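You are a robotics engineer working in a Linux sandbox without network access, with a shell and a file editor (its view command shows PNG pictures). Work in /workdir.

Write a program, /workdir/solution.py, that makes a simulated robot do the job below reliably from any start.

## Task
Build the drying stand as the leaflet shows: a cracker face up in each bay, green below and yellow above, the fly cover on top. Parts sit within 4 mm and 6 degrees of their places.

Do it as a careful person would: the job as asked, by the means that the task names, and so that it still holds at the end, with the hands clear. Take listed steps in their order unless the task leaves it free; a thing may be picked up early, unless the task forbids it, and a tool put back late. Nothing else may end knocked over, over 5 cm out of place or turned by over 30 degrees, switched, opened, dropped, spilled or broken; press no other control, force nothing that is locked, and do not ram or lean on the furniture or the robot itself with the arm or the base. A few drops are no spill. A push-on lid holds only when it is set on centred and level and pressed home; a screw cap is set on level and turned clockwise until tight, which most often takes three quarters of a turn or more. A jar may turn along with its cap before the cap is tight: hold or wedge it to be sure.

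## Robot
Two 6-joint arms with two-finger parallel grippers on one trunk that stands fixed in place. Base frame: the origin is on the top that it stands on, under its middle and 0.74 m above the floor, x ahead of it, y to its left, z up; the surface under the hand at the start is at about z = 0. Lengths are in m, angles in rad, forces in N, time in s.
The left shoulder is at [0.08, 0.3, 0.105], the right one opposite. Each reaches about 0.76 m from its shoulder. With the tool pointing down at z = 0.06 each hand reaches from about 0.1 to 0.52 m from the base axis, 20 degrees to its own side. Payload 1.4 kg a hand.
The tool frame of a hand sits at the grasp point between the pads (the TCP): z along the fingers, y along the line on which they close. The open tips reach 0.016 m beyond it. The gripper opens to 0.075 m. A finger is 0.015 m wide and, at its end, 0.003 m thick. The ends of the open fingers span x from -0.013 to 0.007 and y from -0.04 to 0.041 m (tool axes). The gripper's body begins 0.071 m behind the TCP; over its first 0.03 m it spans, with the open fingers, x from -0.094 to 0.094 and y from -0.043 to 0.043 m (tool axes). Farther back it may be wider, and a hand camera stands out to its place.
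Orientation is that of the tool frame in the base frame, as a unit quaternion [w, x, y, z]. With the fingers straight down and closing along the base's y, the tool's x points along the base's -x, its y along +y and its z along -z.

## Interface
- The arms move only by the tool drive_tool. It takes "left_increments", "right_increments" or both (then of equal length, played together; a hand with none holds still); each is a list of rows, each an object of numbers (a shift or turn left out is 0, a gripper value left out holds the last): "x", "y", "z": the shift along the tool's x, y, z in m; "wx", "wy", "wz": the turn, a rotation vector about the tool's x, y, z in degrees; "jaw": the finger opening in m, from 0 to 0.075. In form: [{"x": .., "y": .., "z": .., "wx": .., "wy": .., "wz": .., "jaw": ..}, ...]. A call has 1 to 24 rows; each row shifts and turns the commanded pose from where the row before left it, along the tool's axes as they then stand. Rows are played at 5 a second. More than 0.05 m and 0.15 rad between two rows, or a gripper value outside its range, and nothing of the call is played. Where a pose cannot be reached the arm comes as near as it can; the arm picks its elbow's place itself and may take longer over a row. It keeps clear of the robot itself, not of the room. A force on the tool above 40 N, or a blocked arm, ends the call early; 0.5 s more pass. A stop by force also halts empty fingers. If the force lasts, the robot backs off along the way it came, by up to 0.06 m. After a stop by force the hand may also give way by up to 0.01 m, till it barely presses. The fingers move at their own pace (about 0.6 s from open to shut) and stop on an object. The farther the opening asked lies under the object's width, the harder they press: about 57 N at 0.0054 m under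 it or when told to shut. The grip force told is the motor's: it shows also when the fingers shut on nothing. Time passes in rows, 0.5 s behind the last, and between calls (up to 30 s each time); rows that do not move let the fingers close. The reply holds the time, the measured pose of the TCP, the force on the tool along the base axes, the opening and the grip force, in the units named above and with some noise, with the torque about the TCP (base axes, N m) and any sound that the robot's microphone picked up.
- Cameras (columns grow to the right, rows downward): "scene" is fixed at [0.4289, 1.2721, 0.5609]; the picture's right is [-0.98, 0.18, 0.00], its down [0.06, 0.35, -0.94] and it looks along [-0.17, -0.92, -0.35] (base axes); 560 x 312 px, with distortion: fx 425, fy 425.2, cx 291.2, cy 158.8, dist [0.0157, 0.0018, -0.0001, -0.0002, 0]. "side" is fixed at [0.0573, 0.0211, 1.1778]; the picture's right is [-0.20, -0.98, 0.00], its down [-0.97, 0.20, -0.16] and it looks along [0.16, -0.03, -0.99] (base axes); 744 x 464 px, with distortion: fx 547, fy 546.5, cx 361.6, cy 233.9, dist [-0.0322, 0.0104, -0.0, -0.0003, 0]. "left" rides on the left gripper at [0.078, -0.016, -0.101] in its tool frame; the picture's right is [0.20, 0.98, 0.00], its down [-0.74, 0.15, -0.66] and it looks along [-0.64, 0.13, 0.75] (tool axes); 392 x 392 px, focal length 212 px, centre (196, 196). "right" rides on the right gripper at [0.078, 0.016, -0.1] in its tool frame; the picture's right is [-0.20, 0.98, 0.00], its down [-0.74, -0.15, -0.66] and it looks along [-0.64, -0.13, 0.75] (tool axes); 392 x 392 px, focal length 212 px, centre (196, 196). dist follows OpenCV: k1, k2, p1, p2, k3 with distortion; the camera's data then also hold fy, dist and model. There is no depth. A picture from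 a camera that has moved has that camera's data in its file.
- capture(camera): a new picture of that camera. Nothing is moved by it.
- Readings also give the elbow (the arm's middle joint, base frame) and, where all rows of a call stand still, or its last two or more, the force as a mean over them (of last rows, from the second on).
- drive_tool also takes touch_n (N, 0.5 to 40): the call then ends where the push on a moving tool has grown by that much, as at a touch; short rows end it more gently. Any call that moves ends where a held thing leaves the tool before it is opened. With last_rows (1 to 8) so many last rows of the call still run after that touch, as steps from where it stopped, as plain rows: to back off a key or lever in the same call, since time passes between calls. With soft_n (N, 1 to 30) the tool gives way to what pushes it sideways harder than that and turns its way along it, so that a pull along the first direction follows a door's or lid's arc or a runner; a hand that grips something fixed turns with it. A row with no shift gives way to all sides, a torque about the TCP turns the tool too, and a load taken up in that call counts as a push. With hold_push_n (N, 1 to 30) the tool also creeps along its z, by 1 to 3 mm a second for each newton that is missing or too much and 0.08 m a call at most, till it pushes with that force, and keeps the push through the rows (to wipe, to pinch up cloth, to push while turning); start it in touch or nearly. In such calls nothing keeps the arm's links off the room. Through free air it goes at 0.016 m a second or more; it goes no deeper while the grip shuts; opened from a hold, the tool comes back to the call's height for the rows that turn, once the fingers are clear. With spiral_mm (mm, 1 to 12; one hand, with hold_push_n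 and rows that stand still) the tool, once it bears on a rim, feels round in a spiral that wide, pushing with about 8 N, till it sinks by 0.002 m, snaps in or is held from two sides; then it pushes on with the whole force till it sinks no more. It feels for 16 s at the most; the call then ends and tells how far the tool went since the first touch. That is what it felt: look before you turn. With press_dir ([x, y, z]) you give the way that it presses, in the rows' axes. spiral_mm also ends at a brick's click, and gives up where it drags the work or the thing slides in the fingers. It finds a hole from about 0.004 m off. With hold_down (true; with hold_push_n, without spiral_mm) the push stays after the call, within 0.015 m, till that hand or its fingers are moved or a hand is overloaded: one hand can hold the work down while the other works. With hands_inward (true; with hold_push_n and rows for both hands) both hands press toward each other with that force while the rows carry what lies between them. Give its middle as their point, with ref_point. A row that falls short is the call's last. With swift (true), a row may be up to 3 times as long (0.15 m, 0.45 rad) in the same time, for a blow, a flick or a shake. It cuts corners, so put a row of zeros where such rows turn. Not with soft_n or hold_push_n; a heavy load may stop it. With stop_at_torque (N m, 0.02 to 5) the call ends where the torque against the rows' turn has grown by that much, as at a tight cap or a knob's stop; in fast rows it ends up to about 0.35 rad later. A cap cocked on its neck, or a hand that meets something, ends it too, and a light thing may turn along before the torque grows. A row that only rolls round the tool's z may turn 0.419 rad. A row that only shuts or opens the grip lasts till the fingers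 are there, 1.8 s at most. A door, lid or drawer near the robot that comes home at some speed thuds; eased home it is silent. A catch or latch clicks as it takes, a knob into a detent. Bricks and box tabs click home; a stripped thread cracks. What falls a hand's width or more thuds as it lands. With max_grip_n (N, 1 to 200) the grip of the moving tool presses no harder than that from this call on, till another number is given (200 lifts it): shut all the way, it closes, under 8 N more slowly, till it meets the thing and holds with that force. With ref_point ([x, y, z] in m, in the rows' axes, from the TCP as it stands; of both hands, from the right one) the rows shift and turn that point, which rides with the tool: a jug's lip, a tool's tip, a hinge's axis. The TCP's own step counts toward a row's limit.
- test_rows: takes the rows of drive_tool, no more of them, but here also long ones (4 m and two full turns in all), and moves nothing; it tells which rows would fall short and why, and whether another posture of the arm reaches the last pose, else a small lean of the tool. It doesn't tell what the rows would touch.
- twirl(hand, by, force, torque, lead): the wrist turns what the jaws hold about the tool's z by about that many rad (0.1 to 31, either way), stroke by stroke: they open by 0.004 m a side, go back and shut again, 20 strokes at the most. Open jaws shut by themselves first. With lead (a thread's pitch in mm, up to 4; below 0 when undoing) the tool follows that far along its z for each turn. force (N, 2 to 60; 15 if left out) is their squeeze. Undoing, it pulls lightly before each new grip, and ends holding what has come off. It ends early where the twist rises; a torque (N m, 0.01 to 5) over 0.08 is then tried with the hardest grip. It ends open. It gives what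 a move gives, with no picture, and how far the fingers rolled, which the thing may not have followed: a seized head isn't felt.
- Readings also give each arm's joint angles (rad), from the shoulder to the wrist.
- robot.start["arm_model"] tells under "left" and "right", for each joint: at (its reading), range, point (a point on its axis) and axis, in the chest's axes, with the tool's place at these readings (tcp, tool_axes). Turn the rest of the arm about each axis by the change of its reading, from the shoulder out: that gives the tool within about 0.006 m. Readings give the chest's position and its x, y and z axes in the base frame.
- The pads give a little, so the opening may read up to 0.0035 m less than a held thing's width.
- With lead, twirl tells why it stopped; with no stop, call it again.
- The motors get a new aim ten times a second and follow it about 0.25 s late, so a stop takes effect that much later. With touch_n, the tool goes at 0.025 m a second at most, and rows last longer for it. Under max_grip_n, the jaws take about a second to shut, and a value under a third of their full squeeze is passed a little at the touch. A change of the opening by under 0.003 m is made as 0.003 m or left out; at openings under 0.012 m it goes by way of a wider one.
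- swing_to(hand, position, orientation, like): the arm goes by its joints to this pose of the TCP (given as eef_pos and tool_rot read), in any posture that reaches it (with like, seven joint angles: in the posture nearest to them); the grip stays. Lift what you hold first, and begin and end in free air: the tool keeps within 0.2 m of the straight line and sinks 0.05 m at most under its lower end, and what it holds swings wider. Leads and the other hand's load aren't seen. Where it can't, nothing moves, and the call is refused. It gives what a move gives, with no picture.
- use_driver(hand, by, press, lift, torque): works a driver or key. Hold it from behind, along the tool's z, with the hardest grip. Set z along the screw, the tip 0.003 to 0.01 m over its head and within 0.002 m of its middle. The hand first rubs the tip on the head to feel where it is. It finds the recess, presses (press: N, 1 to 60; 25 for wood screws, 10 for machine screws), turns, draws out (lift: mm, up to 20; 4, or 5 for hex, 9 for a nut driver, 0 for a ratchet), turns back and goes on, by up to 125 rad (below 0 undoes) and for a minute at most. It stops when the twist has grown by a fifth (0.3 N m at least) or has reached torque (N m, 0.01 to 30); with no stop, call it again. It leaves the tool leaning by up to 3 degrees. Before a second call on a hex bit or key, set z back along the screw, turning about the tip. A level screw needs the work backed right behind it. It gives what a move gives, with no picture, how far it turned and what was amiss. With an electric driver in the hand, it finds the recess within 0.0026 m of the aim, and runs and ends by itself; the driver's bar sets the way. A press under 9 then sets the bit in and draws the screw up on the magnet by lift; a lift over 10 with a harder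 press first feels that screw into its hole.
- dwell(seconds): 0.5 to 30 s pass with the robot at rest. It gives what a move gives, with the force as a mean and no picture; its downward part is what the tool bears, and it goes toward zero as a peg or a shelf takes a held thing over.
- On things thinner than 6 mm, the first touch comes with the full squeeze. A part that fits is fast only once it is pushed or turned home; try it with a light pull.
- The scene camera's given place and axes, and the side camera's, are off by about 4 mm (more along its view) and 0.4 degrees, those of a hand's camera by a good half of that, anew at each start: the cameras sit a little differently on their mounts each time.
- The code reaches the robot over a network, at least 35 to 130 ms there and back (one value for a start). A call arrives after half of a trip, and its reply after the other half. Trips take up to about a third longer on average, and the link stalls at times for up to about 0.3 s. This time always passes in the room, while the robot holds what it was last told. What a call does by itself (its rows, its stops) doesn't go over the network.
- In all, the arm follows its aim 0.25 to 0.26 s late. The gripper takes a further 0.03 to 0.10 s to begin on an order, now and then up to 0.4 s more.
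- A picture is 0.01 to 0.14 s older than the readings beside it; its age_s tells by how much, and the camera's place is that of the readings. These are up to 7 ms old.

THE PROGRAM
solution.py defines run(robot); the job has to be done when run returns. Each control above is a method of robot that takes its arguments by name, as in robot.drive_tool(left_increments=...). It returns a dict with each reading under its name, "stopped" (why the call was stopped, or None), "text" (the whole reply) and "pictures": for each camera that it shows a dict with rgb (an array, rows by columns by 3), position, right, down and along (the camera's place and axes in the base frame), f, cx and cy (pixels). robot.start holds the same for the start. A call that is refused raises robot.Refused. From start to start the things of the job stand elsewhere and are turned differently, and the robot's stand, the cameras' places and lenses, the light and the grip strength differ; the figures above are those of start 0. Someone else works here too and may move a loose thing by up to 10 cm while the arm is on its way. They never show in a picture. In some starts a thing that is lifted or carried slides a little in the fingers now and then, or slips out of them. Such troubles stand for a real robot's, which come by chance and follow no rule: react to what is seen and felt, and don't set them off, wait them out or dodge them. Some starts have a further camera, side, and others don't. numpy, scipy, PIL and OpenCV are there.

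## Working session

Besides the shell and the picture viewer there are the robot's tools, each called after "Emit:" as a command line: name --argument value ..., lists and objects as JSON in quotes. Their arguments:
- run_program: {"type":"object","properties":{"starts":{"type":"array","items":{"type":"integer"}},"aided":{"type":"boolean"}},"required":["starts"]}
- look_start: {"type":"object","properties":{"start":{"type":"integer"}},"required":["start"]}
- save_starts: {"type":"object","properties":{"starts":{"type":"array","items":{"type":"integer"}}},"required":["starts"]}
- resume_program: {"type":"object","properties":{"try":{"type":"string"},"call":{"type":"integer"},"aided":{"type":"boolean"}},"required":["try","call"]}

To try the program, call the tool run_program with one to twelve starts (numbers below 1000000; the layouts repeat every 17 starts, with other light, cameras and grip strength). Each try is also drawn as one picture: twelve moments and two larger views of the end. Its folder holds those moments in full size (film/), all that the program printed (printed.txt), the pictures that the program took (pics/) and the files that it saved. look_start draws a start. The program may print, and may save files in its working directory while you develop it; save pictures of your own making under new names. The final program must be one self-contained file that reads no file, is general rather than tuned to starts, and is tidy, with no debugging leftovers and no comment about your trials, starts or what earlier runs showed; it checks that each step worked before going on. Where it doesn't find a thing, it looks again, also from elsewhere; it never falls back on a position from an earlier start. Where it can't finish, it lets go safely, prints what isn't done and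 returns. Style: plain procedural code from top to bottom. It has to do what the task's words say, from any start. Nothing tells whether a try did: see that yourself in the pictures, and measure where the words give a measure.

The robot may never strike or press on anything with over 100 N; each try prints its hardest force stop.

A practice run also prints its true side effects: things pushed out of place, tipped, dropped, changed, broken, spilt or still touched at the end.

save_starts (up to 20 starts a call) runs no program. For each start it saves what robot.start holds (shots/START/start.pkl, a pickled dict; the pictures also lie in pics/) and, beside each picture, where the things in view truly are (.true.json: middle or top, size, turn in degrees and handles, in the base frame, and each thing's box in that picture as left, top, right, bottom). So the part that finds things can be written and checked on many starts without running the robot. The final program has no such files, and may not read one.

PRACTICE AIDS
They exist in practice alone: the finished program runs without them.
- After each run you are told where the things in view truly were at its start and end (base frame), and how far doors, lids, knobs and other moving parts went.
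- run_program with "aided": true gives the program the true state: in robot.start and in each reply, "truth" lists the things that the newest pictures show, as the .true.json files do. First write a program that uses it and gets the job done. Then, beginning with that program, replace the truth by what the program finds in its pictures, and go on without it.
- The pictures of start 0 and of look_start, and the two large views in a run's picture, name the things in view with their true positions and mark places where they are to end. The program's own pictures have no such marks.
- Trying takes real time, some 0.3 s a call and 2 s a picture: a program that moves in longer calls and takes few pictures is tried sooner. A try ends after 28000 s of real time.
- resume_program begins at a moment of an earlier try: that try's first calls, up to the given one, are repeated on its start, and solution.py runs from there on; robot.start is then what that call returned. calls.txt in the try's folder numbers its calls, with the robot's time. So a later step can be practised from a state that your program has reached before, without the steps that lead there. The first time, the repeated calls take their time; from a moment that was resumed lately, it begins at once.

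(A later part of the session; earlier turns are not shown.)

```bash
cd /workdir && cat src/a_model.py src/c_motion.py
```

```text
"""Builds the drying stand: four posts, two net frames with their crackers, and the fly cover.

The hand cameras do all the looking. Outlines of the parts are fitted to each picture, and one
Kalman filter holds both the parts' poses and the arms' errors. Each part is found, picked up,
lowered into its place in small checked steps, and measured there before the next one is begun.
"""

from copy import deepcopy
from itertools import product, takewhile

import cv2
import numpy as np
from scipy.ndimage import gaussian_filter
from scipy.spatial import ConvexHull, cKDTree
from scipy.spatial.distance import cdist

MM = 0.001
DEG = np.pi / 180
X, Y, Z = range(3)
HANDS = ("left", "right")
OTHER = {"left": "right", "right": "left"}


# ---------------------------------------------------------------------------------- poses

def shift(x=0.0, y=0.0, z=0.0):
    T = np.eye(4)
    T[:3, 3] = x, y, z
    return T


def turn(axis, angle):
    i, j = (axis + 1) % 3, (axis + 2) % 3
    T = np.eye(4)
    T[i, i] = T[j, j] = np.cos(angle)
    T[j, i] = np.sin(angle)
    T[i, j] = -T[j, i]
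    return T


def inverse(T):
    back = np.eye(4)
    back[:3, :3] = T[:3, :3].T
    back[:3, 3] = -T[:3, 3] @ T[:3, :3]
    return back


def twist(v):
    """The pose with shift v[:3] and rotation vector v[3:]."""
    T = shift(*v[:3])
    T[:3, :3] = cv2.Rodrigues(np.array(v[3:], float))[0]
    return T


def untwist(T):
    return np.concatenate([T[:3, 3], cv2.Rodrigues(T[:3, :3].copy())[0].ravel()])


def adjoint(T):
    """Turns a small motion in the axes of T into one in base axes."""
    x, y, z = T[:3, 3]
    A = np.zeros((6, 6))
    A[:3, :3] = A[3:, 3:] = T[:3, :3]
    A[:3, 3:] = np.array([[0, -z, y], [z, 0, -x], [-y, x, 0]]) @ T[:3, :3]
    return A


def moved(T, points):
    return points @ T[:3, :3].T + T[:3, 3]


def ramp(value, zero, one):
    return np.clip((value - zero) / (one - zero), 0, 1)


def norm(v):
    return np.linalg.norm(v, axis=-1)


# ---------------------------------------------------------------------------------- the arms

FOOT = {"left": shift(0.06, 0.3, 0.105), "right": shift(0.06, -0.3, 0.105)}
SHOULDER, UPPER_ARM, FOREARM, CRANK, WRIST = 0.02, 0.264, 0.2522, 0.2402, 0.0739
LINKS = [shift(), shift(SHOULDER), shift(z=UPPER_ARM), shift(-0.06, 0, 0.245), shift(z=WRIST), shift()]
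AXES = [Z, Y, Y, Y, X, Z]
TCP = shift(0.044, 0, 0.1663)
LOWEST = np.array([-2.4, -1.3, 0.58, -1.536, -1.536, -2.059])
HIGHEST = np.array([2.4, 2.059, 2.95, 1.536, 1.536, 2.059])
BACKLASH = 0.002
RESTING = np.array([0.0, -0.6, 1.5, 1.2, 0.0, 0.0])
DOWN = turn(Y, np.pi)


def link_frames(foot, q):
    """The frames of the six joints and of the tool."""
    frames = []
    for link, axis, angle in zip(LINKS, AXES, q):
        foot = foot @ link @ turn(axis, angle)
        frames.append(foot)
    return frames + [foot @ TCP]


def joint_angles(foot, tool):
    """The joint angles that give this tool pose or stretch toward it, whatever their range."""
    wrist = inverse(foot) @ tool @ inverse(TCP)
    heading = np.arctan2(wrist[1, 3], wrist[0, 3])
    M = turn(Z, -heading) @ wrist
    pitch = np.arctan2(M[0, 2], M[2, 2]) % (2 * np.pi)
    out, up = M[0, 3] - SHOULDER - WRIST * np.sin(pitch), M[2, 3] - WRIST * np.cos(pitch)
    cosine = (out ** 2 + up ** 2 - UPPER_ARM ** 2 - FOREARM ** 2) / (2 * UPPER_ARM * FOREARM)
    bend = np.arccos(np.clip(cosine, -1, 1))
    shoulder = np.arctan2(out, up) - np.arctan2(FOREARM * np.sin(bend), UPPER_ARM + FOREARM * np.cos(bend))
    return np.array([heading, shoulder, bend + CRANK, pitch - shoulder - bend - CRANK,
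                     np.arcsin(np.clip(-M[1, 2], -1, 1)), np.arctan2(M[1, 0], M[1, 1])])


def wrist_reach(q):
    """How far the wrist is out from the shoulder's upright axis. An arm that crosses it may flip over."""
    return SHOULDER + np.dot([UPPER_ARM, FOREARM, WRIST], np.sin([q[1], q[1] + q[2] - CRANK, q[1] + q[2] + q[3]]))


def sag(q):
    """How far each joint gives under the weight of the hand, unseen by its motor."""
    pitch = q[1] + q[2] + q[3]
    roll_lever = 0.04 * np.sin(q[4]) * np.cos(pitch)
    wrist_lever = (WRIST + 0.04 * np.cos(q[4])) * np.sin(pitch)
    elbow_lever = wrist_lever + FOREARM * np.sin(q[1] + q[2] - CRANK)
    shoulder_lever = elbow_lever + UPPER_ARM * np.sin(q[1])
    return np.array([0, 0.0204 * shoulder_lever, -0.0118 * elbow_lever,
                     0.0506 * wrist_lever + 0.001 * np.tanh(wrist_lever / 0.005),
                     0.127 * roll_lever + 0.0015 * np.tanh(roll_lever / 0.005), 0])


def arm_balls():
    """Balls (x, y, z, radius in mm) that cover each link of an arm, in that link's frame."""
    foot = [(0, 0, -75, 48), (0, 0, -38, 50), (12, 0, 0, 52)]
    upper_arm = [(0, 0, z, 42) for z in (75, 115, 155, 195, 240)]
    forearm = [(-15, 0, 0, 55)] + [(-60, 0, z, 38) for z in (30, 75, 120, 165, 205, 245)]
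    wrist = [(0, 0, 25, 35), (-40, 0, 74, 36), (-65, 0, 74, 36)]
    motor = [(0, 0, z, 33) for z in (-10, 20, 50)]
    return {0: foot, 1: upper_arm, 2: forearm, 3: wrist, 5: motor}


def finger_balls():
    """Balls that cover the finger on the +y side when it is shut, in the tool frame (mm)."""
    balls = []
    for z in (14.5, 10, 4, -3, -11, -20, -31, -45, -62):
        radius = np.interp(-z, (-16, 17, 49), (3, 7.5, 26)) / 2
        back = np.interp(-z, (-16, 35, 58), (-6, -50, -95))
        count = int((7 - back) / max(5.5, 1.4 * radius)) + 1
        balls += [(x, radius, z, radius) for x in np.linspace(7 - radius, back + radius, count)]
    return balls


def palm_balls(side):
    """Balls that cover the gripper's body and its camera, in the tool frame (mm)."""
    body = [(x, y, -82, 20) for x in (-78, -55, -32, -9) for y in (-36, -12, 12, 36)]
    stalk = [(x, side * (x + 20) / 6, -112 + x / 12, 9) for x in (-10, 5, 20, 35, 50)]
    return body + stalk + [(80, side * 16 + y, -104, 17) for y in (-8, 8)]


ARM_BALLS = {link: np.array(balls) * MM for link, balls in arm_balls().items()}
FINGER_BALLS = np.array(finger_balls()) * MM
PALM_BALLS = {"left": np.array(palm_balls(-1)) * MM, "right": np.array(palm_balls(1)) * MM}
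FOOT_BALLS = len(ARM_BALLS[0])
LONG_LINKS = FOOT_BALLS + len(ARM_BALLS[1]) + len(ARM_BALLS[2]) - 2
ALL_LINKS = sum(map(len, ARM_BALLS.values()))


# ---------------------------------------------------------------------------------- the parts

PLAIN, WOOD, BAMBOO, YELLOW, GREEN, PURPLE, RED, BLUE, WHITE, PALE, HOLE = range(11)

# Range of hue (degrees) and of saturation in the plane of log(red / green) and log(blue / green).
HUES = {WOOD: (-58, -22, 0.22, 1.2), BAMBOO: (-84, -58, 0.3, 1.05), YELLOW: (-95, -70, 0.85, 9),
        GREEN: (-150, -97, 0.35, 9), PURPLE: (24, 60, 0.35, 9), RED: (-8, 24, 0.55, 9),
        BLUE: (115, 175, 0.45, 9)}


def solid(corners, colour, rounded):
    """A convex piece with the given corners (mm). Pieces that are PLAIN have no outline to match."""
    corners = np.array(corners, float) * MM
    hull = ConvexHull(corners)
    faces, edges = hull.equations, []
    for i in range(0 if colour == PLAIN else len(faces)):
        for k, j in enumerate(hull.neighbors[i]):
            if j > i and faces[i, :3] @ faces[j, :3] < 0.9999:
                a, b = corners[np.delete(hull.simplices[i], k)]
                count = max(1, round(norm(b - a) / (3 * MM)))
                edges += [np.concatenate([a + (s + 0.5) / count * (b - a), (b - a) / count, faces[i], faces[j]])
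                          for s in range(count)]
    half = np.ptp(corners, axis=0) / 2
    return dict(colour=colour, faces=np.unique(faces.round(6), axis=0), edges=np.reshape(edges, (-1, 14)),
                middle=corners.min(0) + half, half=half, rounding=half[X] if rounded else 0.0)


def box(xs, ys, zs, colour=PLAIN):
    return solid([(x, y, z) for x in xs for y in ys for z in zs], colour, False)


def lathe(profile, colour=PLAIN, x=0, y=0):
    """A round piece about an upright axis, from pairs of height and radius."""
    angles = np.arange(20) * np.pi / 10
    return solid([(x + 1.006 * r * np.cos(a), y + 1.006 * r * np.sin(a), z) for z, r in profile for a in angles],
                 colour, True)


HOLES = [(x, y) for x in (-131, 131) for y in (-29, 29)]
BAYS = (-78, 0, 78)
POST_FOOT, NET, FRAME_TOP = 8 * MM, 4 * MM, 16 * MM
BOARD_TOP, CRACKER_RADIUS, HOLDER_FLOOR, LEAFLET_SLOPE = 8 * MM, 27.5 * MM, 5.5 * MM, 62 * DEG
HOLDER_HOLES = np.array([-82.5, -27.5, 27.5, 82.5]) * MM
LEDGE = {"purple": 56 * MM, "red": 112 * MM}


def bores(radius, z):
    return [lathe([(z - 0.1, radius), (z + 0.05, radius)], HOLE, x, y) for x, y in HOLES]


def net_frame(colour, bore):
    pieces = [box((-115.5, 115.5), (-38.5, 38.5), (0.5, 3.5), colour)]
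    for s in (-1, 1):
        pieces += [box((s * 115.5, s * 146), (-46, 46), (0, 16), colour),
                   box((-115.5, 115.5), (s * 38.5, s * 46), (0, 16), BAMBOO),
                   box((s * 36.8, s * 41.2), (-38.5, 38.5), (0.5, 10.8), BAMBOO)]
    return pieces + bores(bore, 16)


def cracker(colour):
    return [lathe([(2, 24), (5, 27), (8, 26), (11, 18)], colour), lathe([(11, 13.3), (14.8, 8)], PURPLE)]


SHAPES = {
    "base": [box((-146, 146), (-58, 58), (0, 28), WOOD)] + bores(9.2, 28),
    "holder": [box((-110, 110), (-18, 18), (0, 20), WOOD)],
    "post": [lathe([(0, 6), (1.5, 7), (20, 7)], BAMBOO), lathe([(20, 10.5), (48, 10.5)], BAMBOO),
             lathe([(48, 7.1), (102, 7.1), (104, 5.5)], BAMBOO), lathe([(103, 4), (119, 4), (127, 0.8)], BAMBOO)],
    "purple": net_frame(PURPLE, 8.9),
    "red": net_frame(RED, 5.5),
    "green": cracker(GREEN),
    "yellow": cracker(YELLOW),
    "cover": [box((-112, 112), (-46, 46), (25.7, 26), WHITE), box((-111.9, 111.9), (-45.9, 45.9), (0, 25.7), PALE),
              lathe([(26, 12), (52, 12)])],
    "board": [box((-122.5, 122.5), (-82.5, 82.5), (7.7, 8), WHITE), box((-122.3, 122.3), (-82.3, 82.3), (0, 7.7))],
    "leaflet": [box((0, 305), (-215, 215), (-15, 0))],
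    "table": [box((-500, 1500), (-1500, 1500), (-100, 0))],
    "wall": [box((0, 500), (-1500, 1500), (0, 1500))],
    "trunk": [lathe([(0, 52), (85, 52)], x=-10), lathe([(0, 35), (900, 35)], x=-20)]
    + [box((20, 100), (y - 102, y + 102), (0, 12)) for y in (-300, 300)],
    "unexplored": [box((190, 800), (-1000, 1000), (0, 135))],
    "haze": [box((-220, 220), (-220, 220), (0, 100))],
    "camera": [],
}

# The points of each part that must be well over their places as it is lowered (m).
KEY_POINTS = {kind: np.array(points) * MM for kinds, points in (
    (["post"], [(0, 0, 0), (0, 0, 40)]), (["purple", "red"], [(x, y, 0) for x, y in HOLES]),
    (["green", "yellow"], [(-10, 0, 0), (10, 0, 0)]), (["cover"], [(-112, 0, 0), (112, 0, 0)])) for kind in kinds}


# ---------------------------------------------------------------------------------- what is known

# belief: the filter's state and covariance, with six numbers for each slot. parts: each thing's kind, what it is
# on or held by, and its rough pose there. arms: the latest readings. session: the robot and other odds and ends.
belief, slots, parts, arms, session = {}, {}, {}, {}, {}


def spread(across, up, tilt, spin):
    """Standard deviations of a pose, from mm and degrees."""
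    return np.array([across * MM, across * MM, up * MM, tilt * DEG, tilt * DEG, spin * DEG])


def believe(slot, sigma, mean=0.0):
    """Starts a slot of the filter afresh."""
    if slot not in slots:
        slots[slot] = slice(len(belief["x"]), len(belief["x"]) + 6)
        belief.update(x=np.pad(belief["x"], (0, 6)), P=np.pad(belief["P"], (0, 6)))
    at = slots[slot]
    belief["x"][at] = mean
    belief["P"][at] = belief["P"][:, at] = 0
    belief["P"][at, at] = np.diag(np.square(sigma))


def loosen(slot, sigma, axes=np.eye(4)):
    """Allows for an unseen motion of this size, along and about the given axes of the slot's own frame."""
    belief["P"][slots[slot], slots[slot]] += adjoint(axes) @ np.diag(np.square(sigma)) @ adjoint(axes).T


def snapshot():
    return deepcopy((belief, slots, parts))


def restore(saved):
    for store, old in zip((belief, slots, parts), deepcopy(saved)):
        store.clear()
        store.update(old)


def estimate(slot):
    return belief["x"][slots[slot]]


def true_foot(hand):
    return FOOT[hand] @ twist(estimate(hand + " foot") + estimate(hand + " give"))


def true_frames(hand, q):
    """The true link frames of an arm whose motors read q."""
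    slack = np.array([arms[hand]["slack"], 0, 0, 0, 0, 0])
    return link_frames(true_foot(hand), q + sag(q) + slack + estimate(hand + " joints") + estimate(hand + " play"))


def allow_play(hand, factor=1):
    """Forgets the errors that an arm gets anew in each posture. An arm that is almost straight may fall short."""
    heading, shoulder, elbow = arms[hand]["q"][:3]
    believe(hand + " play", factor * np.array([0.06, 0.04, 0.04, 0.06, 0.09, 0.07]) * DEG)
    believe(hand + " give", spread(factor - 1, factor - 1, 0, 0) / 2)
    loosen(hand + " give", spread(0, 5 * ramp(elbow, 0.95, 0.5), 0, 0),
           turn(Z, heading) @ turn(Y, shoulder + (elbow - CRANK) / 2))


def motor_angles(hand, tool, margin=0.02):
    """The motor angles that truly bring the tool to this pose; None if it is out of reach."""
    q = joint_angles(true_foot(hand), tool) - estimate(hand + " joints") - estimate(hand + " play")
    q = q - sag(q)
    q[0] -= arms[hand]["slack"]
    return q if min((q - LOWEST).min(), (HIGHEST - q).min()) > margin else None


def pose_and_slope(name):
    """The pose of a part or hand, and how it moves with the filter's state."""
    if name in parts:
        T, slope = pose_and_slope(parts[name]["on"])
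        T = T @ parts[name]["anchor"] @ twist(estimate(name))
        slope[:, slots[name]] = adjoint(T)
        return T, slope
    slope = np.zeros((6, len(belief["x"])))
    if name is None:
        return np.eye(4), slope
    frames = true_frames(name, arms[name]["q"])
    slope[:, slots[name + " foot"]] = slope[:, slots[name + " give"]] = adjoint(true_foot(name))
    screws = np.array([adjoint(frame)[:, 3 + axis] for frame, axis in zip(frames, AXES)]).T
    slope[:, slots[name + " joints"]] = slope[:, slots[name + " play"]] = screws
    return frames[-1], slope


def where(name):
    return pose_and_slope(name)[0]


def kind_of(name):
    return name.split()[0]


def note_part(name, on, pose, sigma=np.zeros(6)):
    """Records that a part is at this pose (base frame) and moves with `on`: a hand, a part or nothing."""
    parts[name] = dict(on=on, anchor=inverse(where(on)) @ pose, doubt=0)
    believe(name, sigma)


def lost(name):
    """Whether much of the part's outline was missing from the latest pictures."""
    return parts[name]["doubt"] > 45


def between(a, b):
    """The pose of b in the frame of a."""
    return inverse(where(a)) @ where(b)


def family(name):
    """The part or hand, and all that rides on it."""
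    return [name] + [member for child in parts if parts[child]["on"] == name for member in family(child)]


def held_by(hand):
    return [name for name in family(hand)[1:] if kind_of(name) != "camera"]


def balls_of(hand, q, jaw):
    """The balls (x, y, z, radius) that cover an arm: its links, its fingers, and last its camera."""
    frames = true_frames(hand, q)
    finger = FINGER_BALLS + [0, jaw / 2, 0, 0]
    groups = [(frames[link], balls) for link, balls in ARM_BALLS.items()]
    groups.append((frames[-1], np.concatenate([finger, finger * [1, -1, 1, 1], PALM_BALLS[hand]])))
    return np.concatenate([np.column_stack([moved(T, balls[:, :3]), balls[:, 3]]) for T, balls in groups]), frames[-1]


# ---------------------------------------------------------------------------------- planning

CLEAR = 16 * MM


def part_balls(name):
    """Small balls along the edges of a part and under them, in its own frame."""
    points = np.concatenate([piece["edges"][:, :3] for piece in SHAPES[kind_of(name)]])
    points = np.concatenate([points * [1, 1, 0], points])
    _, first = np.unique(np.floor(points / (9 * MM)), axis=0, return_index=True)
    return np.column_stack([points[first], np.full(len(first), 1 * MM)])


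def load_balls(name, in_tool):
    balls = part_balls(name)
    return np.column_stack([moved(in_tool, balls[:, :3]), balls[:, 3]])


def surroundings(hand, other_postures=None, **supposed):
    """All that the arm must keep clear of, and what it carries, ready for `gaps`.

    Parts may be supposed to be at other poses, or gone (None), and the other arm in other postures.
    """
    held = [name for name in held_by(hand) if name not in supposed]
    poses = {**{name: where(name) for name in parts if name not in held}, **supposed}
    placed = [(T, piece) for name, T in poses.items() if T is not None
              for piece in SHAPES[kind_of(name)] if piece["colour"] != HOLE]
    into = np.array([inverse(T @ shift(*piece["middle"]))[:3] for T, piece in placed])
    rounding = np.array([piece["rounding"] for _, piece in placed])
    half = np.array([piece["half"] for _, piece in placed]) - np.outer(rounding, (1, 1, 0))
    other = OTHER[hand]
    return dict(into=into.transpose(2, 1, 0).reshape(4, -1), half=half.T, rounding=rounding,
                load=np.concatenate([load_balls(name, between(hand, name)) for name in held] + [np.zeros((0, 4))]),
                other=np.concatenate([balls_of(other, q, arms[other]["jaw"])[0]
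                                      for q in other_postures or [arms[other]["q"]]]))


def distances(balls, around):
    """The distance from each of the balls to each piece around."""
    local = (balls[:, :3] @ around["into"][:3] + around["into"][3]).reshape(len(balls), 3, -1)
    dx, dy, dz = np.maximum(np.abs(local) - around["half"], 0).transpose(1, 0, 2)
    across = np.maximum(np.sqrt(dx ** 2 + dy ** 2) - around["rounding"], 0)
    return np.sqrt(across ** 2 + dz ** 2) - balls[:, 3:]


def gaps(hand, q, jaw, around):
    """The distances from the arm and its load to each thing around, less a margin for all but the fingers."""
    balls, tool = balls_of(hand, q, jaw)
    balls[:ALL_LINKS, 3] += 5 * MM
    balls[-len(PALM_BALLS[hand]):, 3] += 4 * MM
    balls = np.concatenate([balls, np.column_stack([moved(tool, around["load"][:, :3]), around["load"][:, 3]])])
    centres, radii = balls[:, :3], balls[:, 3:]
    to_other = cdist(centres, around["other"][:, :3]) - radii - around["other"][:, 3]
    to_itself = cdist(centres[ALL_LINKS:], centres[:LONG_LINKS]) - radii[ALL_LINKS:] - radii[:LONG_LINKS, 0]
    to_clutter = session["clutter"].query(centres, distance_upper_bound=0.1)[0] - radii[:, 0] - 7 * MM
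    return np.append(distances(balls[FOOT_BALLS:], around).min(0),
                     [to_other.min() - 0.015, 2.5 * (to_itself.min() + 5 * MM), min(to_clutter[FOOT_BALLS:].min(), 1),
                      wrist_reach(q) - 0.025])


def body_gap(hand, q, jaw):
    """How much nearer the robot would let the hand come to its trunk and feet, which it judges by its motors."""
    balls, tool = balls_of(hand, q, jaw)
    x, y, z = moved(link_frames(FOOT[hand], q)[-1] @ inverse(tool), balls[ALL_LINKS:, :3]).T
    to_foot = np.hypot(x - 0.06, norm(np.maximum(np.column_stack([abs(abs(y) - 0.3) - 0.08, z - 0.04]), 0))) - 0.04
    to_trunk = norm(np.maximum(np.column_stack([np.hypot(x + 0.01, y) - 0.052, z - 0.085]), 0)) - 0.005
    return (np.minimum(to_foot, to_trunk) - balls[ALL_LINKS:, 3]).min()


def sweep(a, b):
    """About how far the hand and its load travel between two sets of joint angles."""
    return norm((a - b) * [0.45, 0.4, 0.35, 0.25, 0.2, 0.15])


def waypoints(hand, start, goal):
    """Joint angles that a way might pass through: right above its ends, then at random, the short ways first."""
    for height, q in product((0.03, 0.07), (goal, start)):
        raised = motor_angles(hand, shift(z=height) @ true_frames(hand, q)[-1], 0.06)
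        if raised is not None:
            yield raised
    random, scatter = session["random"], np.outer(np.linspace(0.05, 0.9, 400), (0.6, 0.7, 0.8, 0.7, 0.5, 0.7))
    for _ in range(4):
        batch = start + random.uniform(-0.1, 1.1, (400, 1)) * (goal - start) + random.normal(size=(400, 6)) * scatter
        batch = np.clip(batch, LOWEST + 0.08, HIGHEST - 0.08)
        yield from batch[np.argsort(sweep(batch, start) + sweep(batch, goal))]


def route(hand, goal):
    """Joint angles to pass through so that the arm reaches the goal untouched; None if no way is found."""
    start, jaw, around = arms[hand]["q"], arms[hand]["jaw"], surroundings(hand)
    ends = [(q, gaps(hand, q, jaw, around)) for q in (start, goal)]

    def free(a, b):
        count = int(sweep(a, b) / 0.012) + 2
        for s in session["random"].permutation(count) / (count - 1):
            q = a + s * (b - a)
            need = np.min([np.minimum(CLEAR, gap - 1.5 * MM + 0.1 * sweep(q, end)) for end, gap in ends], axis=0)
            if (gaps(hand, q, jaw, around) < need).any():
                return False
        return True

    if free(start, goal):
        return [goal]
    from_start, to_goal = [], []
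    for via in waypoints(hand, start, goal):
        if gaps(hand, via, jaw, around).min() < CLEAR:
            continue
        onward, backward = free(via, goal), free(start, via)
        if onward and backward:
            return [via, goal]
        pairs = [(via, q) for q in to_goal if backward] + [(q, via) for q in from_start if onward]
        for a, b in sorted(pairs, key=lambda pair: sweep(*pair))[:2]:
            if free(a, b):
                return [a, b, goal]
        from_start += [via] * backward
        to_goal += [via] * onward
    return None


def viewpoints(hand, points, distance, elevation, unlike, other_postures):
    """Joint angles from which the hand's camera sees the points, in other ways than from `unlike`; the best first."""
    random, mount, target, options = session["random"], between("camera " + hand, hand), points.mean(0), []
    former = np.reshape([(target - eye) / norm(target - eye) for eye in unlike], (-1, 3))
    for wide in np.linspace(0.2, 1.6, 2500):
        off = random.normal(size=4) * wide
        up, far = elevation + 15 * DEG * off[0], distance * np.exp(0.2 * off[1] if off[1] > 0 else 0.1 * off[1])
        aim = shift(*target) @ turn(Z, random.uniform(-np.pi, np.pi)) @ turn(Y, -np.pi / 2 - up) @ shift(z=-far)
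        camera = (aim @ turn(Z, random.uniform(-np.pi, np.pi)) @ turn(Y, 28 * DEG * np.tanh(off[2] / 2))
                  @ turn(X, (20 * np.tanh(off[3] / 2) - 14) * DEG))
        q = motor_angles(hand, camera @ mount, 0.08)
        if q is not None:
            likeness = ((former @ aim[:3, Z]) ** 2).max(initial=0)
            effort = 1.5 * sweep(q, arms[hand]["q"]) + 6 * ramp(q[2], 1.0, 0.5)
            options.append((off @ off + effort + 5 * likeness, q, camera))
    around, rated = surroundings(hand, other_postures), []
    blockers = [name for name in in_sight() if parts[name]["on"] not in HANDS]
    for cost, q, camera in sorted(options, key=lambda option: option[0]):
        if len(rated) < 60 and gaps(hand, q, arms[hand]["jaw"], around).min() > 0.02:
            seen = moved(inverse(camera), points[::1 + len(points) // 40])
            sight = seen / norm(seen)[:, None]
            robot = np.concatenate([around["other"], balls_of(hand, q, arms[hand]["jaw"])[0]])
            depth = np.minimum(first_hits(camera, sight, blockers)[2] + 0.02, robot_depth(camera, sight, robot))
            visible = (depth > norm(seen)) & (np.abs(seen[:, :2]).max(1) < 0.85 * seen[:, Z])
            rated += [(cost - 12 * visible.mean(), q)] * bool(visible.any())
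    return [q for _, q in sorted(rated, key=lambda option: option[0])]


# ---------------------------------------------------------------------------------- moving

def take_readings(reply):
    for hand in HANDS:
        w, *axis = reply[hand + "_tool_rot"]
        rotation = 2 * np.arctan2(norm(axis), w) * np.array(axis) / norm(axis)
        note_tool(hand, twist([*reply[hand + "_eef_pos"], *rotation]) @ twist(arms[hand]["bias"]))
        arms[hand].update(jaw=reply[hand + "_gripper_width"], force=np.array(reply[hand + "_ft_force"]))


def note_tool(hand, tool):
    """Records the tool pose as the motors read it. Readings that barely differ count as the same posture."""
    q, arm = joint_angles(FOOT[hand], tool), dict(arms[hand])
    arm["slack"] = np.clip(arm["slack"] - (q[0] - arm["q"][0]), -BACKLASH, BACKLASH)
    arm["posture"] += sweep(q, arm["q"]) > 4 * MM
    arms[hand] = dict(arm, q=q, tool=tool)


def drive(hand, stations, stride=0.04, jaw=None, **options):
    """Drives the motors through the joint angles, from the pose that they read; False if the arm does not follow."""
    q, tools = arms[hand]["q"], [arms[hand]["tool"]]
    for station in stations:
        count = int(max(sweep(q, station) / stride, np.abs(station - q).sum() / 0.4)) + 1
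        while True:
            leg = [link_frames(FOOT[hand], q + (station - q) * (i + 1) / count)[-1] for i in range(count)]
            steps = np.array([untwist(inverse(a) @ b) for a, b in zip(tools[-1:] + leg, leg)])
            if norm(steps[:, :3]).max() < stride and norm(steps[:, 3:]).max() < 3.4 * stride:
                break
            count += 1
        q, tools = station, tools + leg
    rows = [dict(zip(("x", "y", "z", "wx", "wy", "wz"), map(float, untwist(inverse(a) @ b) / [1, 1, 1, DEG, DEG, DEG])))
            for a, b in zip(tools, tools[1:])] + [{}]
    if jaw is not None:
        rows[0]["jaw"] = float(jaw)
    for first in range(0, len(rows), 24):
        reply = session["robot"].drive_tool(**{hand + "_increments": rows[first:first + 24]}, **options)
        take_readings(reply)
        miss = untwist(inverse(tools[:first + 25][-1]) @ arms[hand]["tool"])
        if reply["stopped"] or norm(miss[:3]) > 0.025 or norm(miss[3:]) > 7 * DEG:
            print(f"The {hand} arm did not get where it was sent: {reply['stopped'] or 'it fell short'}")
            return False
    return True


def travel(hand, goal, stride=0.04):
    """Moves the arm to the joint angles through free air."""
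    way = route(hand, goal)
    arrived = way is not None and all(drive(hand, [q], stride) for q in way)
    if way is not None:
        allow_play(hand)
    return arrived


def park(hand):
    return sweep(arms[hand]["q"], RESTING) < 0.03 or travel(hand, RESTING)


def capture(hand):
    """Takes a picture once the hand has come to rest, and learns how the readings differ from the camera's place."""
    for _ in range(4):
        earlier, picture = arms[hand]["tool"], session["robot"].capture(camera=hand)["pictures"][hand]
        note_tool(hand, camera_pose(picture) @ inverse(parts["camera " + hand]["anchor"]))
        difference = untwist(inverse(earlier) @ arms[hand]["tool"])
        if norm(difference[:3]) < 2.5 * MM:
            arms[hand]["bias"] = arms[hand]["bias"] + 0.6 * difference
            break
        take_readings(session["robot"].dwell(seconds=0.7))
    return dict(develop(picture), camera="camera " + hand, arms=dict(arms))


def camera_pose(picture):
    left, _, right = np.linalg.svd(np.column_stack([picture["right"], picture["down"], picture["along"]]))
    T = shift(*picture["position"])
    T[:3, :3] = left @ right
    return T


def go_to_view(hand, points, distance, elevation, unlike=(), other_postures=None):
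    """Moves a hand's camera to where it sees the points, from about so far away and so many degrees up."""
    return any(travel(hand, q) for q in viewpoints(hand, points, distance, elevation * DEG, unlike, other_postures)[:5])


def begin(robot):
    """Sets up the belief from the first readings."""
    for store in (belief, slots, parts, arms, session):
        store.clear()
    belief.update(x=np.zeros(0), P=np.zeros((0, 0)))
    session.update(robot=robot, random=np.random.default_rng(0), clutter=cKDTree([[9, 9, 9]]), failures=[])
    for hand in HANDS:
        arms[hand] = dict(q=np.zeros(6), bias=np.zeros(6), slack=0.0, posture=0)
        believe(hand + " foot", np.array([8 * MM, 3 * MM, 2 * MM, 0.2 * DEG, 0.25 * DEG, 0]),
                [0, 0, -2.2 * MM, 0, -1 * DEG, 0])
        believe(hand + " joints", np.array([0.4, 0.35, 0.5, 2.2, 1.4, 3]) * DEG, np.array([0, 0.1, 0.5, 0, 0, 0]) * DEG)
        allow_play(hand)
    take_readings(robot.start)
    for hand in HANDS:
        mount = inverse(arms[hand]["tool"]) @ camera_pose(robot.start["pictures"][hand])
        parts["camera " + hand] = dict(on=hand, anchor=mount)
        believe("camera " + hand, spread(1.8, 3, 0.2, 0.2))
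    note_part("table", None, shift())
    note_part("trunk", None, shift())
    note_part("unexplored", None, shift())
    note_part("wall 0", None, shift(0.51) @ turn(Y, 20 * DEG))
    note_part("wall 1", None, shift(y=-0.44) @ turn(Z, -np.pi / 2))
```

```bash
cd /workdir && cat src/e_handle.py src/f_job.py
```

```text
# ---------------------------------------------------------------------------------- choosing a grasp

RAILS = [(0, 42.25, 6, 0), (0, -42.25, 6, 0)]
FRAME_GRIP = dict(points=RAILS, width=7.5, openings=(26,), force=40, spins=2, symmetry=2)
CRACKER_GRIP = dict(points=[(0, 0, 2.5, 2)], width=55, openings=(62, 68, 75), force=5, spins=24, symmetry=24)

# How each kind of part is held. points: where the fingertips' lowest corner goes, and how far leaning fingers reach
# past that; width: what lies between them; openings: those to come and go with (all mm); force: the squeeze (N);
# spins: from how many sides it can be taken; symmetry: in how many turns it fits its seat.
GRIPS = {"purple": FRAME_GRIP, "red": FRAME_GRIP, "green": CRACKER_GRIP, "yellow": CRACKER_GRIP,
         "post": dict(points=[(0, 0, 62, 8)], width=14.2, openings=(30, 40), force=30, spins=24, symmetry=24),
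         "cover": dict(points=[(0, 0, 33, 9)], width=24, openings=(48,), force=25, spins=24, symmetry=2)}
LEANS = np.arange(-60, 46, 7.5) * DEG

# How far above its seat a part first comes near what takes it (m).
ENTRY = {"post": 0.02, "purple": 0.079, "red": 0.024, "green": 0.012, "yellow": 0.012, "cover": 0.004}


def grasp_pose(kind, point, lean, spin):
    """The tool's pose in the frame of the part."""
    sine = np.sin(lean)
    return (turn(Z, 2 * np.pi * spin / GRIPS[kind]["spins"]) @ shift(*np.array(point[:3]) * MM)
            @ shift(-point[3] * sine * MM, 0, (6.5 - 5 * abs(sine)) * abs(sine) * MM) @ DOWN @ turn(Y, lean)
            @ shift((5 * sine - 0.5) * MM, 0, -16 * MM))


def rate_stance(hand, name, pose, grasp, around, least_gap, margin):
    """The hand with its fingers round a part at this pose, and what that costs; None if it does not fit there."""
    q = motor_angles(hand, pose @ grasp, margin)
    if q is None or motor_angles(hand, shift(z=0.03) @ pose @ grasp, 0.6 * margin) is None:
        return None
    options = [(np.exp(-gap / (5 * MM)).sum(), jaw) for jaw in np.array(GRIPS[kind_of(name)]["openings"]) * MM
               for gap in [np.append(gaps(hand, q, jaw, around), body_gap(hand, q, jaw) + 4 * MM)]
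               if gap.min() > least_gap]
    if not options:
        return None
    crowding, jaw = min(options)
    strain = np.exp(-np.minimum(q - LOWEST, HIGHEST - q) / 0.12).sum() + 1.5 * ramp(q[2], 1.2, 0.6)
    setbacks = sum(2 * np.exp(-(sweep(q, bad) / 0.1) ** 2) for arm, bad in session["failures"] if arm == hand)
    return dict(hand=hand, name=name, pose=pose, grasp=grasp, q=q, jaw=jaw, around=around, least_gap=least_gap,
                cost=crowding + strain + setbacks)


def stances(name, pose):
    """The ways in which either hand could have its fingers round a part at this pose."""
    grip, found = GRIPS[kind_of(name)], []
    for hand in HANDS:
        around = surroundings(hand, [RESTING], **{name: pose})
        for point, lean, spin in product(grip["points"], LEANS, range(grip["spins"])):
            stance = rate_stance(hand, name, pose, grasp_pose(kind_of(name), point, lean, spin), around, 0.8 * MM, 0.08)
            if stance:
                hold = (hand, point, lean, spin % (grip["spins"] // grip["symmetry"]))
                found.append(dict(stance, hold=hold, cost=stance["cost"] + 0.6 * lean ** 2))
    return found


def airiness(stance):
    """The gap that the hand gains by rising straight up, with the part and without. Notes that "headroom"."""
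    if "headroom" not in stance:
        hand, name, jaw = stance["hand"], stance["name"], stance["jaw"]
        loaded = dict(surroundings(hand, [RESTING], **{name: None}), load=load_balls(name, inverse(stance["grasp"])))
        stance.update(headroom=0, airiness=0)
        for height in np.arange(0.015, 0.15, 0.01):
            q = motor_angles(hand, shift(z=height) @ stance["pose"] @ stance["grasp"], 0.03)
            gap = -1 if q is None else gaps(hand, q, jaw, stance["around"]).min()
            if gap < stance["least_gap"] or stance["airiness"] > CLEAR:
                break
            gap = min(gap, gaps(hand, q, jaw, loaded).min())
            if height > 0.03 and gap > stance["airiness"] - 0.5 * MM:
                stance.update(headroom=height, airiness=min(gap, 0.4 * height))
    return stance["airiness"]


def airiest(options, needs=(CLEAR, 9 * MM, 5 * MM)):
    """The cheapest of the options (a cost, then stances) that leave the hand room to come and go; None if none do."""
    for need, (_, *chosen) in product(needs, sorted(options, key=lambda option: option[0])):
        if all(airiness(stance) > need for stance in chosen):
            return chosen
    return None


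def best_pair(takes, leaves):
    """The best stances to take a part and to leave it with one and the same hold; None if there are none."""
    return airiest([(first["cost"] + last["cost"] + 0.3 * sweep(first["q"], last["q"]), first, last)
                    for first in takes for last in leaves if first["hold"] == last["hold"]])


def leaving_stance(hand, name, pose):
    """The best stance to leave a part at this pose, as it now sits in the hand; None if there is none."""
    around, grasp = surroundings(hand, [RESTING], **{name: pose}), between(name, hand)
    count = GRIPS[kind_of(name)]["symmetry"]
    options = [rate_stance(hand, name, pose @ turn(Z, 2 * np.pi * i / count), grasp, around, -1.5 * MM, 0.03)
               for i in range(count)]
    rated = [(stance["cost"] + 0.3 * sweep(stance["q"], arms[hand]["q"]), stance) for stance in options if stance]
    chosen = airiest(rated, (CLEAR - 2 * MM, 7 * MM, 3 * MM))
    return chosen and chosen[0]


def free_spots(name, near):
    """Poses on the bare top at which the part would lie well clear of all else, the nearest first."""
    around, cell, corner = surroundings("left", **{name: None, "table": None}), 0.004, np.array([-0.1, -0.8])
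    floor = np.array([[(*(corner + cell * np.array([i, j])), 0.01, 0) for j in range(360)] for i in range(200)])
    room_map = np.minimum([distances(row, around).min(1) for row in floor],
                          session["clutter"].query(floor[..., :3])[0] - 0.02)
    spots = session["random"].uniform((0.1, -0.6, 0), (0.5, 0.45, np.pi * (kind_of(name) in OBLONG)), (40000, 3))
    room, cos, sin = np.full(len(spots), 0.04), np.cos(spots[:, 2]), np.sin(spots[:, 2])
    for x, y, *_ in part_balls(name):
        cells = np.rint((spots[:, :2] + np.column_stack([x * cos - y * sin, x * sin + y * cos]) - corner) / cell)
        room = np.minimum(room, room_map[tuple(cells.astype(int).T)])
    order = np.argsort(norm(spots[:, :2] - near[:2]) - 6 * room)
    spots, taken = spots[order[room[order] >= 0.01]], []
    while len(spots) and len(taken) < 25:
        taken.append(shift(*spots[0, :2]) @ turn(Z, spots[0, 2]))
        spots = spots[np.hypot(norm(spots[:, :2] - spots[0, :2]), 0.12 * np.sin(spots[:, 2] - spots[0, 2])) > 0.04]
    return taken


def plan_move(names, goal):
    """A stance to take one of the parts, and None if it can go straight to the goal, or else a spot on the way."""
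    takes = [stance for name in names for stance in stances(name, where(name))]
    leaves = stances(names[0], goal)
    pair = best_pair(takes, leaves)
    if pair:
        return pair[0], None
    for name in names:
        own = [stance for stance in takes if stance["name"] == name]
        for spot in free_spots(name, (where(name)[:3, 3] + goal[:3, 3]) / 2 * [0.8, 1, 0]) if own and leaves else []:
            halfway = stances(name, spot)
            pair = best_pair(own, halfway)
            if pair and best_pair(halfway, leaves):
                return pair[0], spot
    return None, None


# ---------------------------------------------------------------------------------- handling

def set_jaw(hand, opening, force=200):
    rows = [{"jaw": float(opening)}, {}]
    take_readings(session["robot"].drive_tool(**{hand + "_increments": rows}, max_grip_n=force))


def glide(hand, tool, stride=0.015):
    """Moves the tool along a straight line to this true pose, or as far as it can; False if it falls short."""
    start = where(hand)
    step = untwist(inverse(start) @ tool)
    count = int(norm(step[:3]) / 0.012) + 1
    stations = [motor_angles(hand, start @ twist(step * (i + 1) / count), -0.03) for i in range(count)]
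    reachable = list(takewhile(lambda q: q is not None, stations))
    return drive(hand, reachable, stride) and len(reachable) == count


def rise(hand, height):
    """Lifts the tool straight up to this height, slowly at first."""
    gain = height - where(hand)[Z, 3]
    return (gain < 0.02 or glide(hand, shift(z=0.012) @ where(hand), 0.006)) and glide(
        hand, shift(z=height - where(hand)[Z, 3]) @ where(hand))


def offsets(points, pose, target):
    """How far the farthest of these points is beside its target, and how far the lowest is above it."""
    error = moved(pose, points) - moved(target, points)
    return norm(error[:, :2]).max(), error[:, Z].min()


def steer(hand, tool, points, tolerance, tries=5):
    """Glides to a pose, and corrects what friction leaves until the points (tool frame) are near; False if blocked."""
    for attempt in range(tries):
        if not glide(hand, tool):
            return False
        beside, above = offsets(points, where(hand), tool)
        if beside < tolerance and abs(above) < tolerance + 0.7 * MM:
            break
        if attempt and above > 4.5 * MM:
            return False
    return True


def holding(hand, name):
    return abs(arms[hand]["jaw"] - (GRIPS[kind_of(name)]["width"] - 1) * MM) < 3.5 * MM


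def check_hold(hand, name, cameras, slip):
    """Measures how the part sits in the hand, where it may have slid by some mm or more; False if it is gone."""
    turning = 0.25 * DEG if kind_of(name) in CRACKERS else DEG
    sliding = np.array([MM, 0.3 * MM, MM, 0.3 * turning, turning, 0.3 * turning])
    seen = examine(name, cameras, [size * sliding for size in (slip, 3, 9)], between(name, hand))
    return holding(hand, name) and (seen or len(cameras) == 1)


def take(stance, wary):
    """Picks the part up and lifts it into free air; False if that did not work out."""
    hand, name, grasp, jaw, room = (stance[key] for key in ("hand", "name", "grasp", "jaw", "headroom"))
    tips, above = np.array([[0, -jaw / 2, 0.016], [0, jaw / 2, 0.016]]), shift(z=room) @ stance["pose"] @ grasp
    if gaps(hand, arms[hand]["q"], jaw, surroundings(hand)).min() < 6 * MM and not park(hand):
        return False
    set_jaw(hand, jaw)
    if not (park(OTHER[hand]) and travel(hand, motor_angles(hand, above, -1))):
        return False
    loosen(name, *nudges(name, 1.5))
    for height, tolerance in ((max(room - 0.025, 0.024), 3 * MM), (0.014, 1.5 * MM), (0, 1 * MM), (None, None)):
        if not examine(name, [hand], nudges(name, 0), least=0.47 if wary else 0.25):
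            break
        if height is None:
            set_jaw(hand, 0, GRIPS[kind_of(name)]["force"])
            if holding(hand, name):
                centring = shift(y=-(inverse(where(hand)) @ where(name) @ grasp)[Y, 3])
                note_part(name, hand, where(hand) @ centring @ between(hand, name))
                return rise(hand, above[Z, 3] + 3 * MM) and check_hold(hand, name, [hand], 1.2)
            set_jaw(hand, jaw)
            parts[name]["doubt"] = 99
        elif not steer(hand, shift(z=height) @ where(name) @ grasp, tips, tolerance):
            break
    rise(hand, above[Z, 3])
    return False


def lower(hand, name, seat, on, cameras):
    """Lowers the held part to its seat in steps, measuring after each; False if it is caught on the way, or gone."""
    points, entry = KEY_POINTS[kind_of(name)], ENTRY[kind_of(name)] if on else 0.004
    heights = [entry + 0.012, entry + 0.004, *np.linspace(entry, 0.5 * MM, int(entry / 0.008) + 2)[1:]]
    for height in heights:
        target = shift(z=height) @ where(on) @ seat
        tries = 6 if height > entry else 2 if entry > 0.015 else 4
        if not steer(hand, target @ between(name, hand), moved(between(hand, name), points), 0.8 * MM, tries):
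            return False
        if on:
            loosen("base", spread(0.2, 0, 0, 0.05))
        if not check_hold(hand, name, cameras, 0.2) or offsets(points, where(name), target)[1] > 4 * MM:
            return False
    return True


def let_go(hand, name, opening, on, height):
    """Opens the fingers, and notes the part as lying level at this height."""
    pose = where(name)
    set_jaw(hand, opening)
    level = shift(*pose[:2, 3], height) @ turn(Z, np.arctan2(pose[Y, X], pose[X, X]))
    spin = kind_of(name) in OBLONG
    note_part(name, on, level, spread(2.5, 0.3, 0.3, spin) if kind_of(name) in UNGUIDED else spread(1.5, 2, 1, spin))


def leave(hand, name, on, pose):
    """Carries the held part to a pose on the part `on` or on the top, lowers it there and lets go."""
    stance, other = leaving_stance(hand, name, pose), OTHER[hand]
    if stance is None or not park(other):
        return False
    seat, above = inverse(where(on)) @ stance["pose"], shift(z=stance["headroom"]) @ stance["pose"] @ stance["grasp"]
    postures = [motor_angles(hand, above, -1), stance["q"]]
    if not travel(hand, postures[0], 0.025) or not holding(hand, name):
        return False
    outline = load_balls(name, shift(z=ENTRY[kind_of(name)] / 2) @ stance["pose"])[:, :3]
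    eye = stance["pose"] @ stance["grasp"] @ between(hand, "camera " + hand)
    cameras = [other, hand] if go_to_view(other, outline, 0.24, 40, [eye[:3, 3]], postures) else [hand]
    for _ in range(2):
        if not check_hold(hand, name, cameras, 1.5) or (on and lost("base")):
            return False
        lowered = lower(hand, name, seat, on, cameras)
        if lowered:
            let_go(hand, name, stance["jaw"], on, pose[Z, 3])
        rise(hand, above[Z, 3] + 3 * MM)
        if lowered:
            examine(name, cameras, nudges(name, 0, 6) + [spread(4, 6, 4, 2)] * (kind_of(name) not in UNGUIDED))
            return True
    session["failures"].append((hand, stance["q"]))
    return False


def set_down(hand, name):
    """Lowers the held part onto whatever lies under it, and lets go."""
    tool, around, jaw, drop = where(hand), surroundings(hand), arms[hand]["jaw"], 0
    for deeper in np.arange(0.003, 0.4, 0.003):
        q = motor_angles(hand, shift(z=-deeper) @ tool, 0)
        if q is None or gaps(hand, q, jaw, around).min() < 0:
            break
        drop = deeper
    glide(hand, shift(z=-drop) @ tool, 0.01)
    set_jaw(hand, min(GRIPS[kind_of(name)]["openings"]) * MM)
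    note_part(name, None, where(name))
    rise(hand, tool[Z, 3])


# ---------------------------------------------------------------------------------- the job

def in_place(name, seat, strict):
    """Whether a part sits in its seat; if strict, with a margin for parts that the seat does not centre."""
    error = inverse(seat) @ where(name)
    angle = np.hypot(np.arccos(min(error[Z, Z], 1)), np.arcsin(error[Y, X]) * (kind_of(name) in OBLONG))
    middle = KEY_POINTS[kind_of(name)].mean(0)
    limit = 2.2 if strict and kind_of(name) in UNGUIDED else 3.4
    return not lost(name) and norm(moved(error, middle) - middle) < limit * MM and angle < 4.5 * DEG


def relocate(name, haunts):
    """Finds a part again if it is lost; False if it stays so."""
    if lost(name) and parts[name]["on"] == "holder":
        search("holder")
    return not lost(name) or search(name, haunts)


def carry(stance, places):
    """Takes a part to the first of the places (what it is on there, and its pose) that will have it, or else back."""
    hand, name = stance["hand"], stance["name"]
    home = (parts[name]["on"], stance["pose"])
    if not take(stance, wary=len(session["failures"]) < 3):
        session["failures"].append((hand, stance["q"]))
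    for on, pose in places + [home]:
        if name in held_by(hand) and holding(hand, name):
            leave(hand, name, on, pose)
    if name in held_by(hand) and holding(hand, name):
        for spot in free_spots(name, where(name)[:3, 3] * [1, 1, 0]):
            if not holding(hand, name) or leave(hand, name, None, spot):
                break
        else:
            set_down(hand, name)
    if name in held_by(hand):
        note_part(name, None, where(name))
        parts[name]["doubt"] = 99
    return [home] + places[:1]


def install(names, on, seat):
    """Brings one of the parts to the seat on the part `on` and checks it there; gives its name, or None."""
    session["failures"], haunts = [], []
    for attempt in range(10):
        if not (relocate("base", []) and all(relocate(name, haunts * (len(names) == 1)) for name in names)):
            return None
        for name in names:
            if in_place(name, where(on) @ seat, strict=attempt < 4):
                note_part(name, on, where(name), *nudges(name, 0.7))
                return name
        stance, spot = plan_move(names, where(on) @ seat)
        if stance is None:
            return None
        haunts = carry(stance, [(None, spot)] if spot is not None else [(on, where(on) @ seat)] * 2)
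        if parts[stance["name"]]["on"] != haunts[0][0] or lost(stance["name"]):
            names = [stance["name"]]
    return None


def inspect(names):
    """Measures the parts afresh from above, with the fingers out of the way."""
    points, eyes = np.concatenate([load_balls(name, where(name))[:, :3] for name in names]), []
    for name in names:
        loosen(name, *nudges(name, 2 if kind_of(name) in UNGUIDED else 0.5))
    for hand in sorted(HANDS, key=lambda hand: -sweep(arms[hand]["q"], RESTING)):
        if park(OTHER[hand]) and go_to_view(hand, points, 0.24, 65, eyes):
            eyes.append(look(hand)["pose"][:3, 3])


def build_layer(kind, on, seats):
    """Fills the seats with parts of one kind, and sets right those that are found to be off."""
    placed = [None] * len(seats)
    for strict in (True, True, False):
        for i, seat in enumerate(seats):
            spare = [name for name in parts if kind_of(name) == kind and name not in placed]
            if placed[i] is None or not in_place(placed[i], where(on) @ seat, True):
                placed[i] = install([placed[i]] if placed[i] else spare, on, seat)
            if placed[i] is None:
                return False
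        inspect(placed)
        if all(in_place(name, where(on) @ seat, strict) for name, seat in zip(placed, seats)):
            return True
    return False


def layers():
    """The leaflet's steps in their order: the kind of part, what it goes on, and its seats there."""
    holes = [shift(x * MM, y * MM, POST_FOOT) for x, y in HOLES]
    yield "post", "base", sorted(holes, key=lambda hole: -(where("base") @ hole)[X, 3])
    for frame, colour in (("purple", "green"), ("red", "yellow")):
        yield frame, "base", [shift(z=LEDGE[frame])]
        bays = [shift(*between(frame, "base")[:2, 3] / 2) @ shift(x * MM, 0, NET) for x in BAYS]
        yield colour, frame, sorted(bays, key=lambda bay: (where(frame) @ bay)[Y, 3])
    yield "cover", "red", [shift(*between("red", "base")[:2, 3] / 2, FRAME_TOP)]


def build():
    """Does the job; gives what is left undone, or None."""
    for hand in HANDS:
        tool = where(hand)
        for share in (0.5, 1):
            glide(hand, shift(z=share * (0.19 - tool[Z, 3])) @ tool @ turn(Y, -25 * DEG * share), 0.03)
        set_jaw(hand, 4 * MM)
        park(hand)
    missing = find_everything()
    if missing:
        return "nothing is built, since these were not found: " + ", ".join(missing)
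    for kind, on, seats in layers():
        if not build_layer(kind, on, seats):
            return f"the {kind} layer is not complete, and those above it are missing"
    return None


def run(robot):
    begin(robot)
    try:
        undone = build()
    except robot.Refused as refusal:
        undone = f"the stand is unfinished, since a move was refused ({refusal})"
    for hand in HANDS:
        for name in held_by(hand):
            set_down(hand, name)
        park(hand)
    print(f"Not done: {undone}." if undone else "The drying stand is built.")
```

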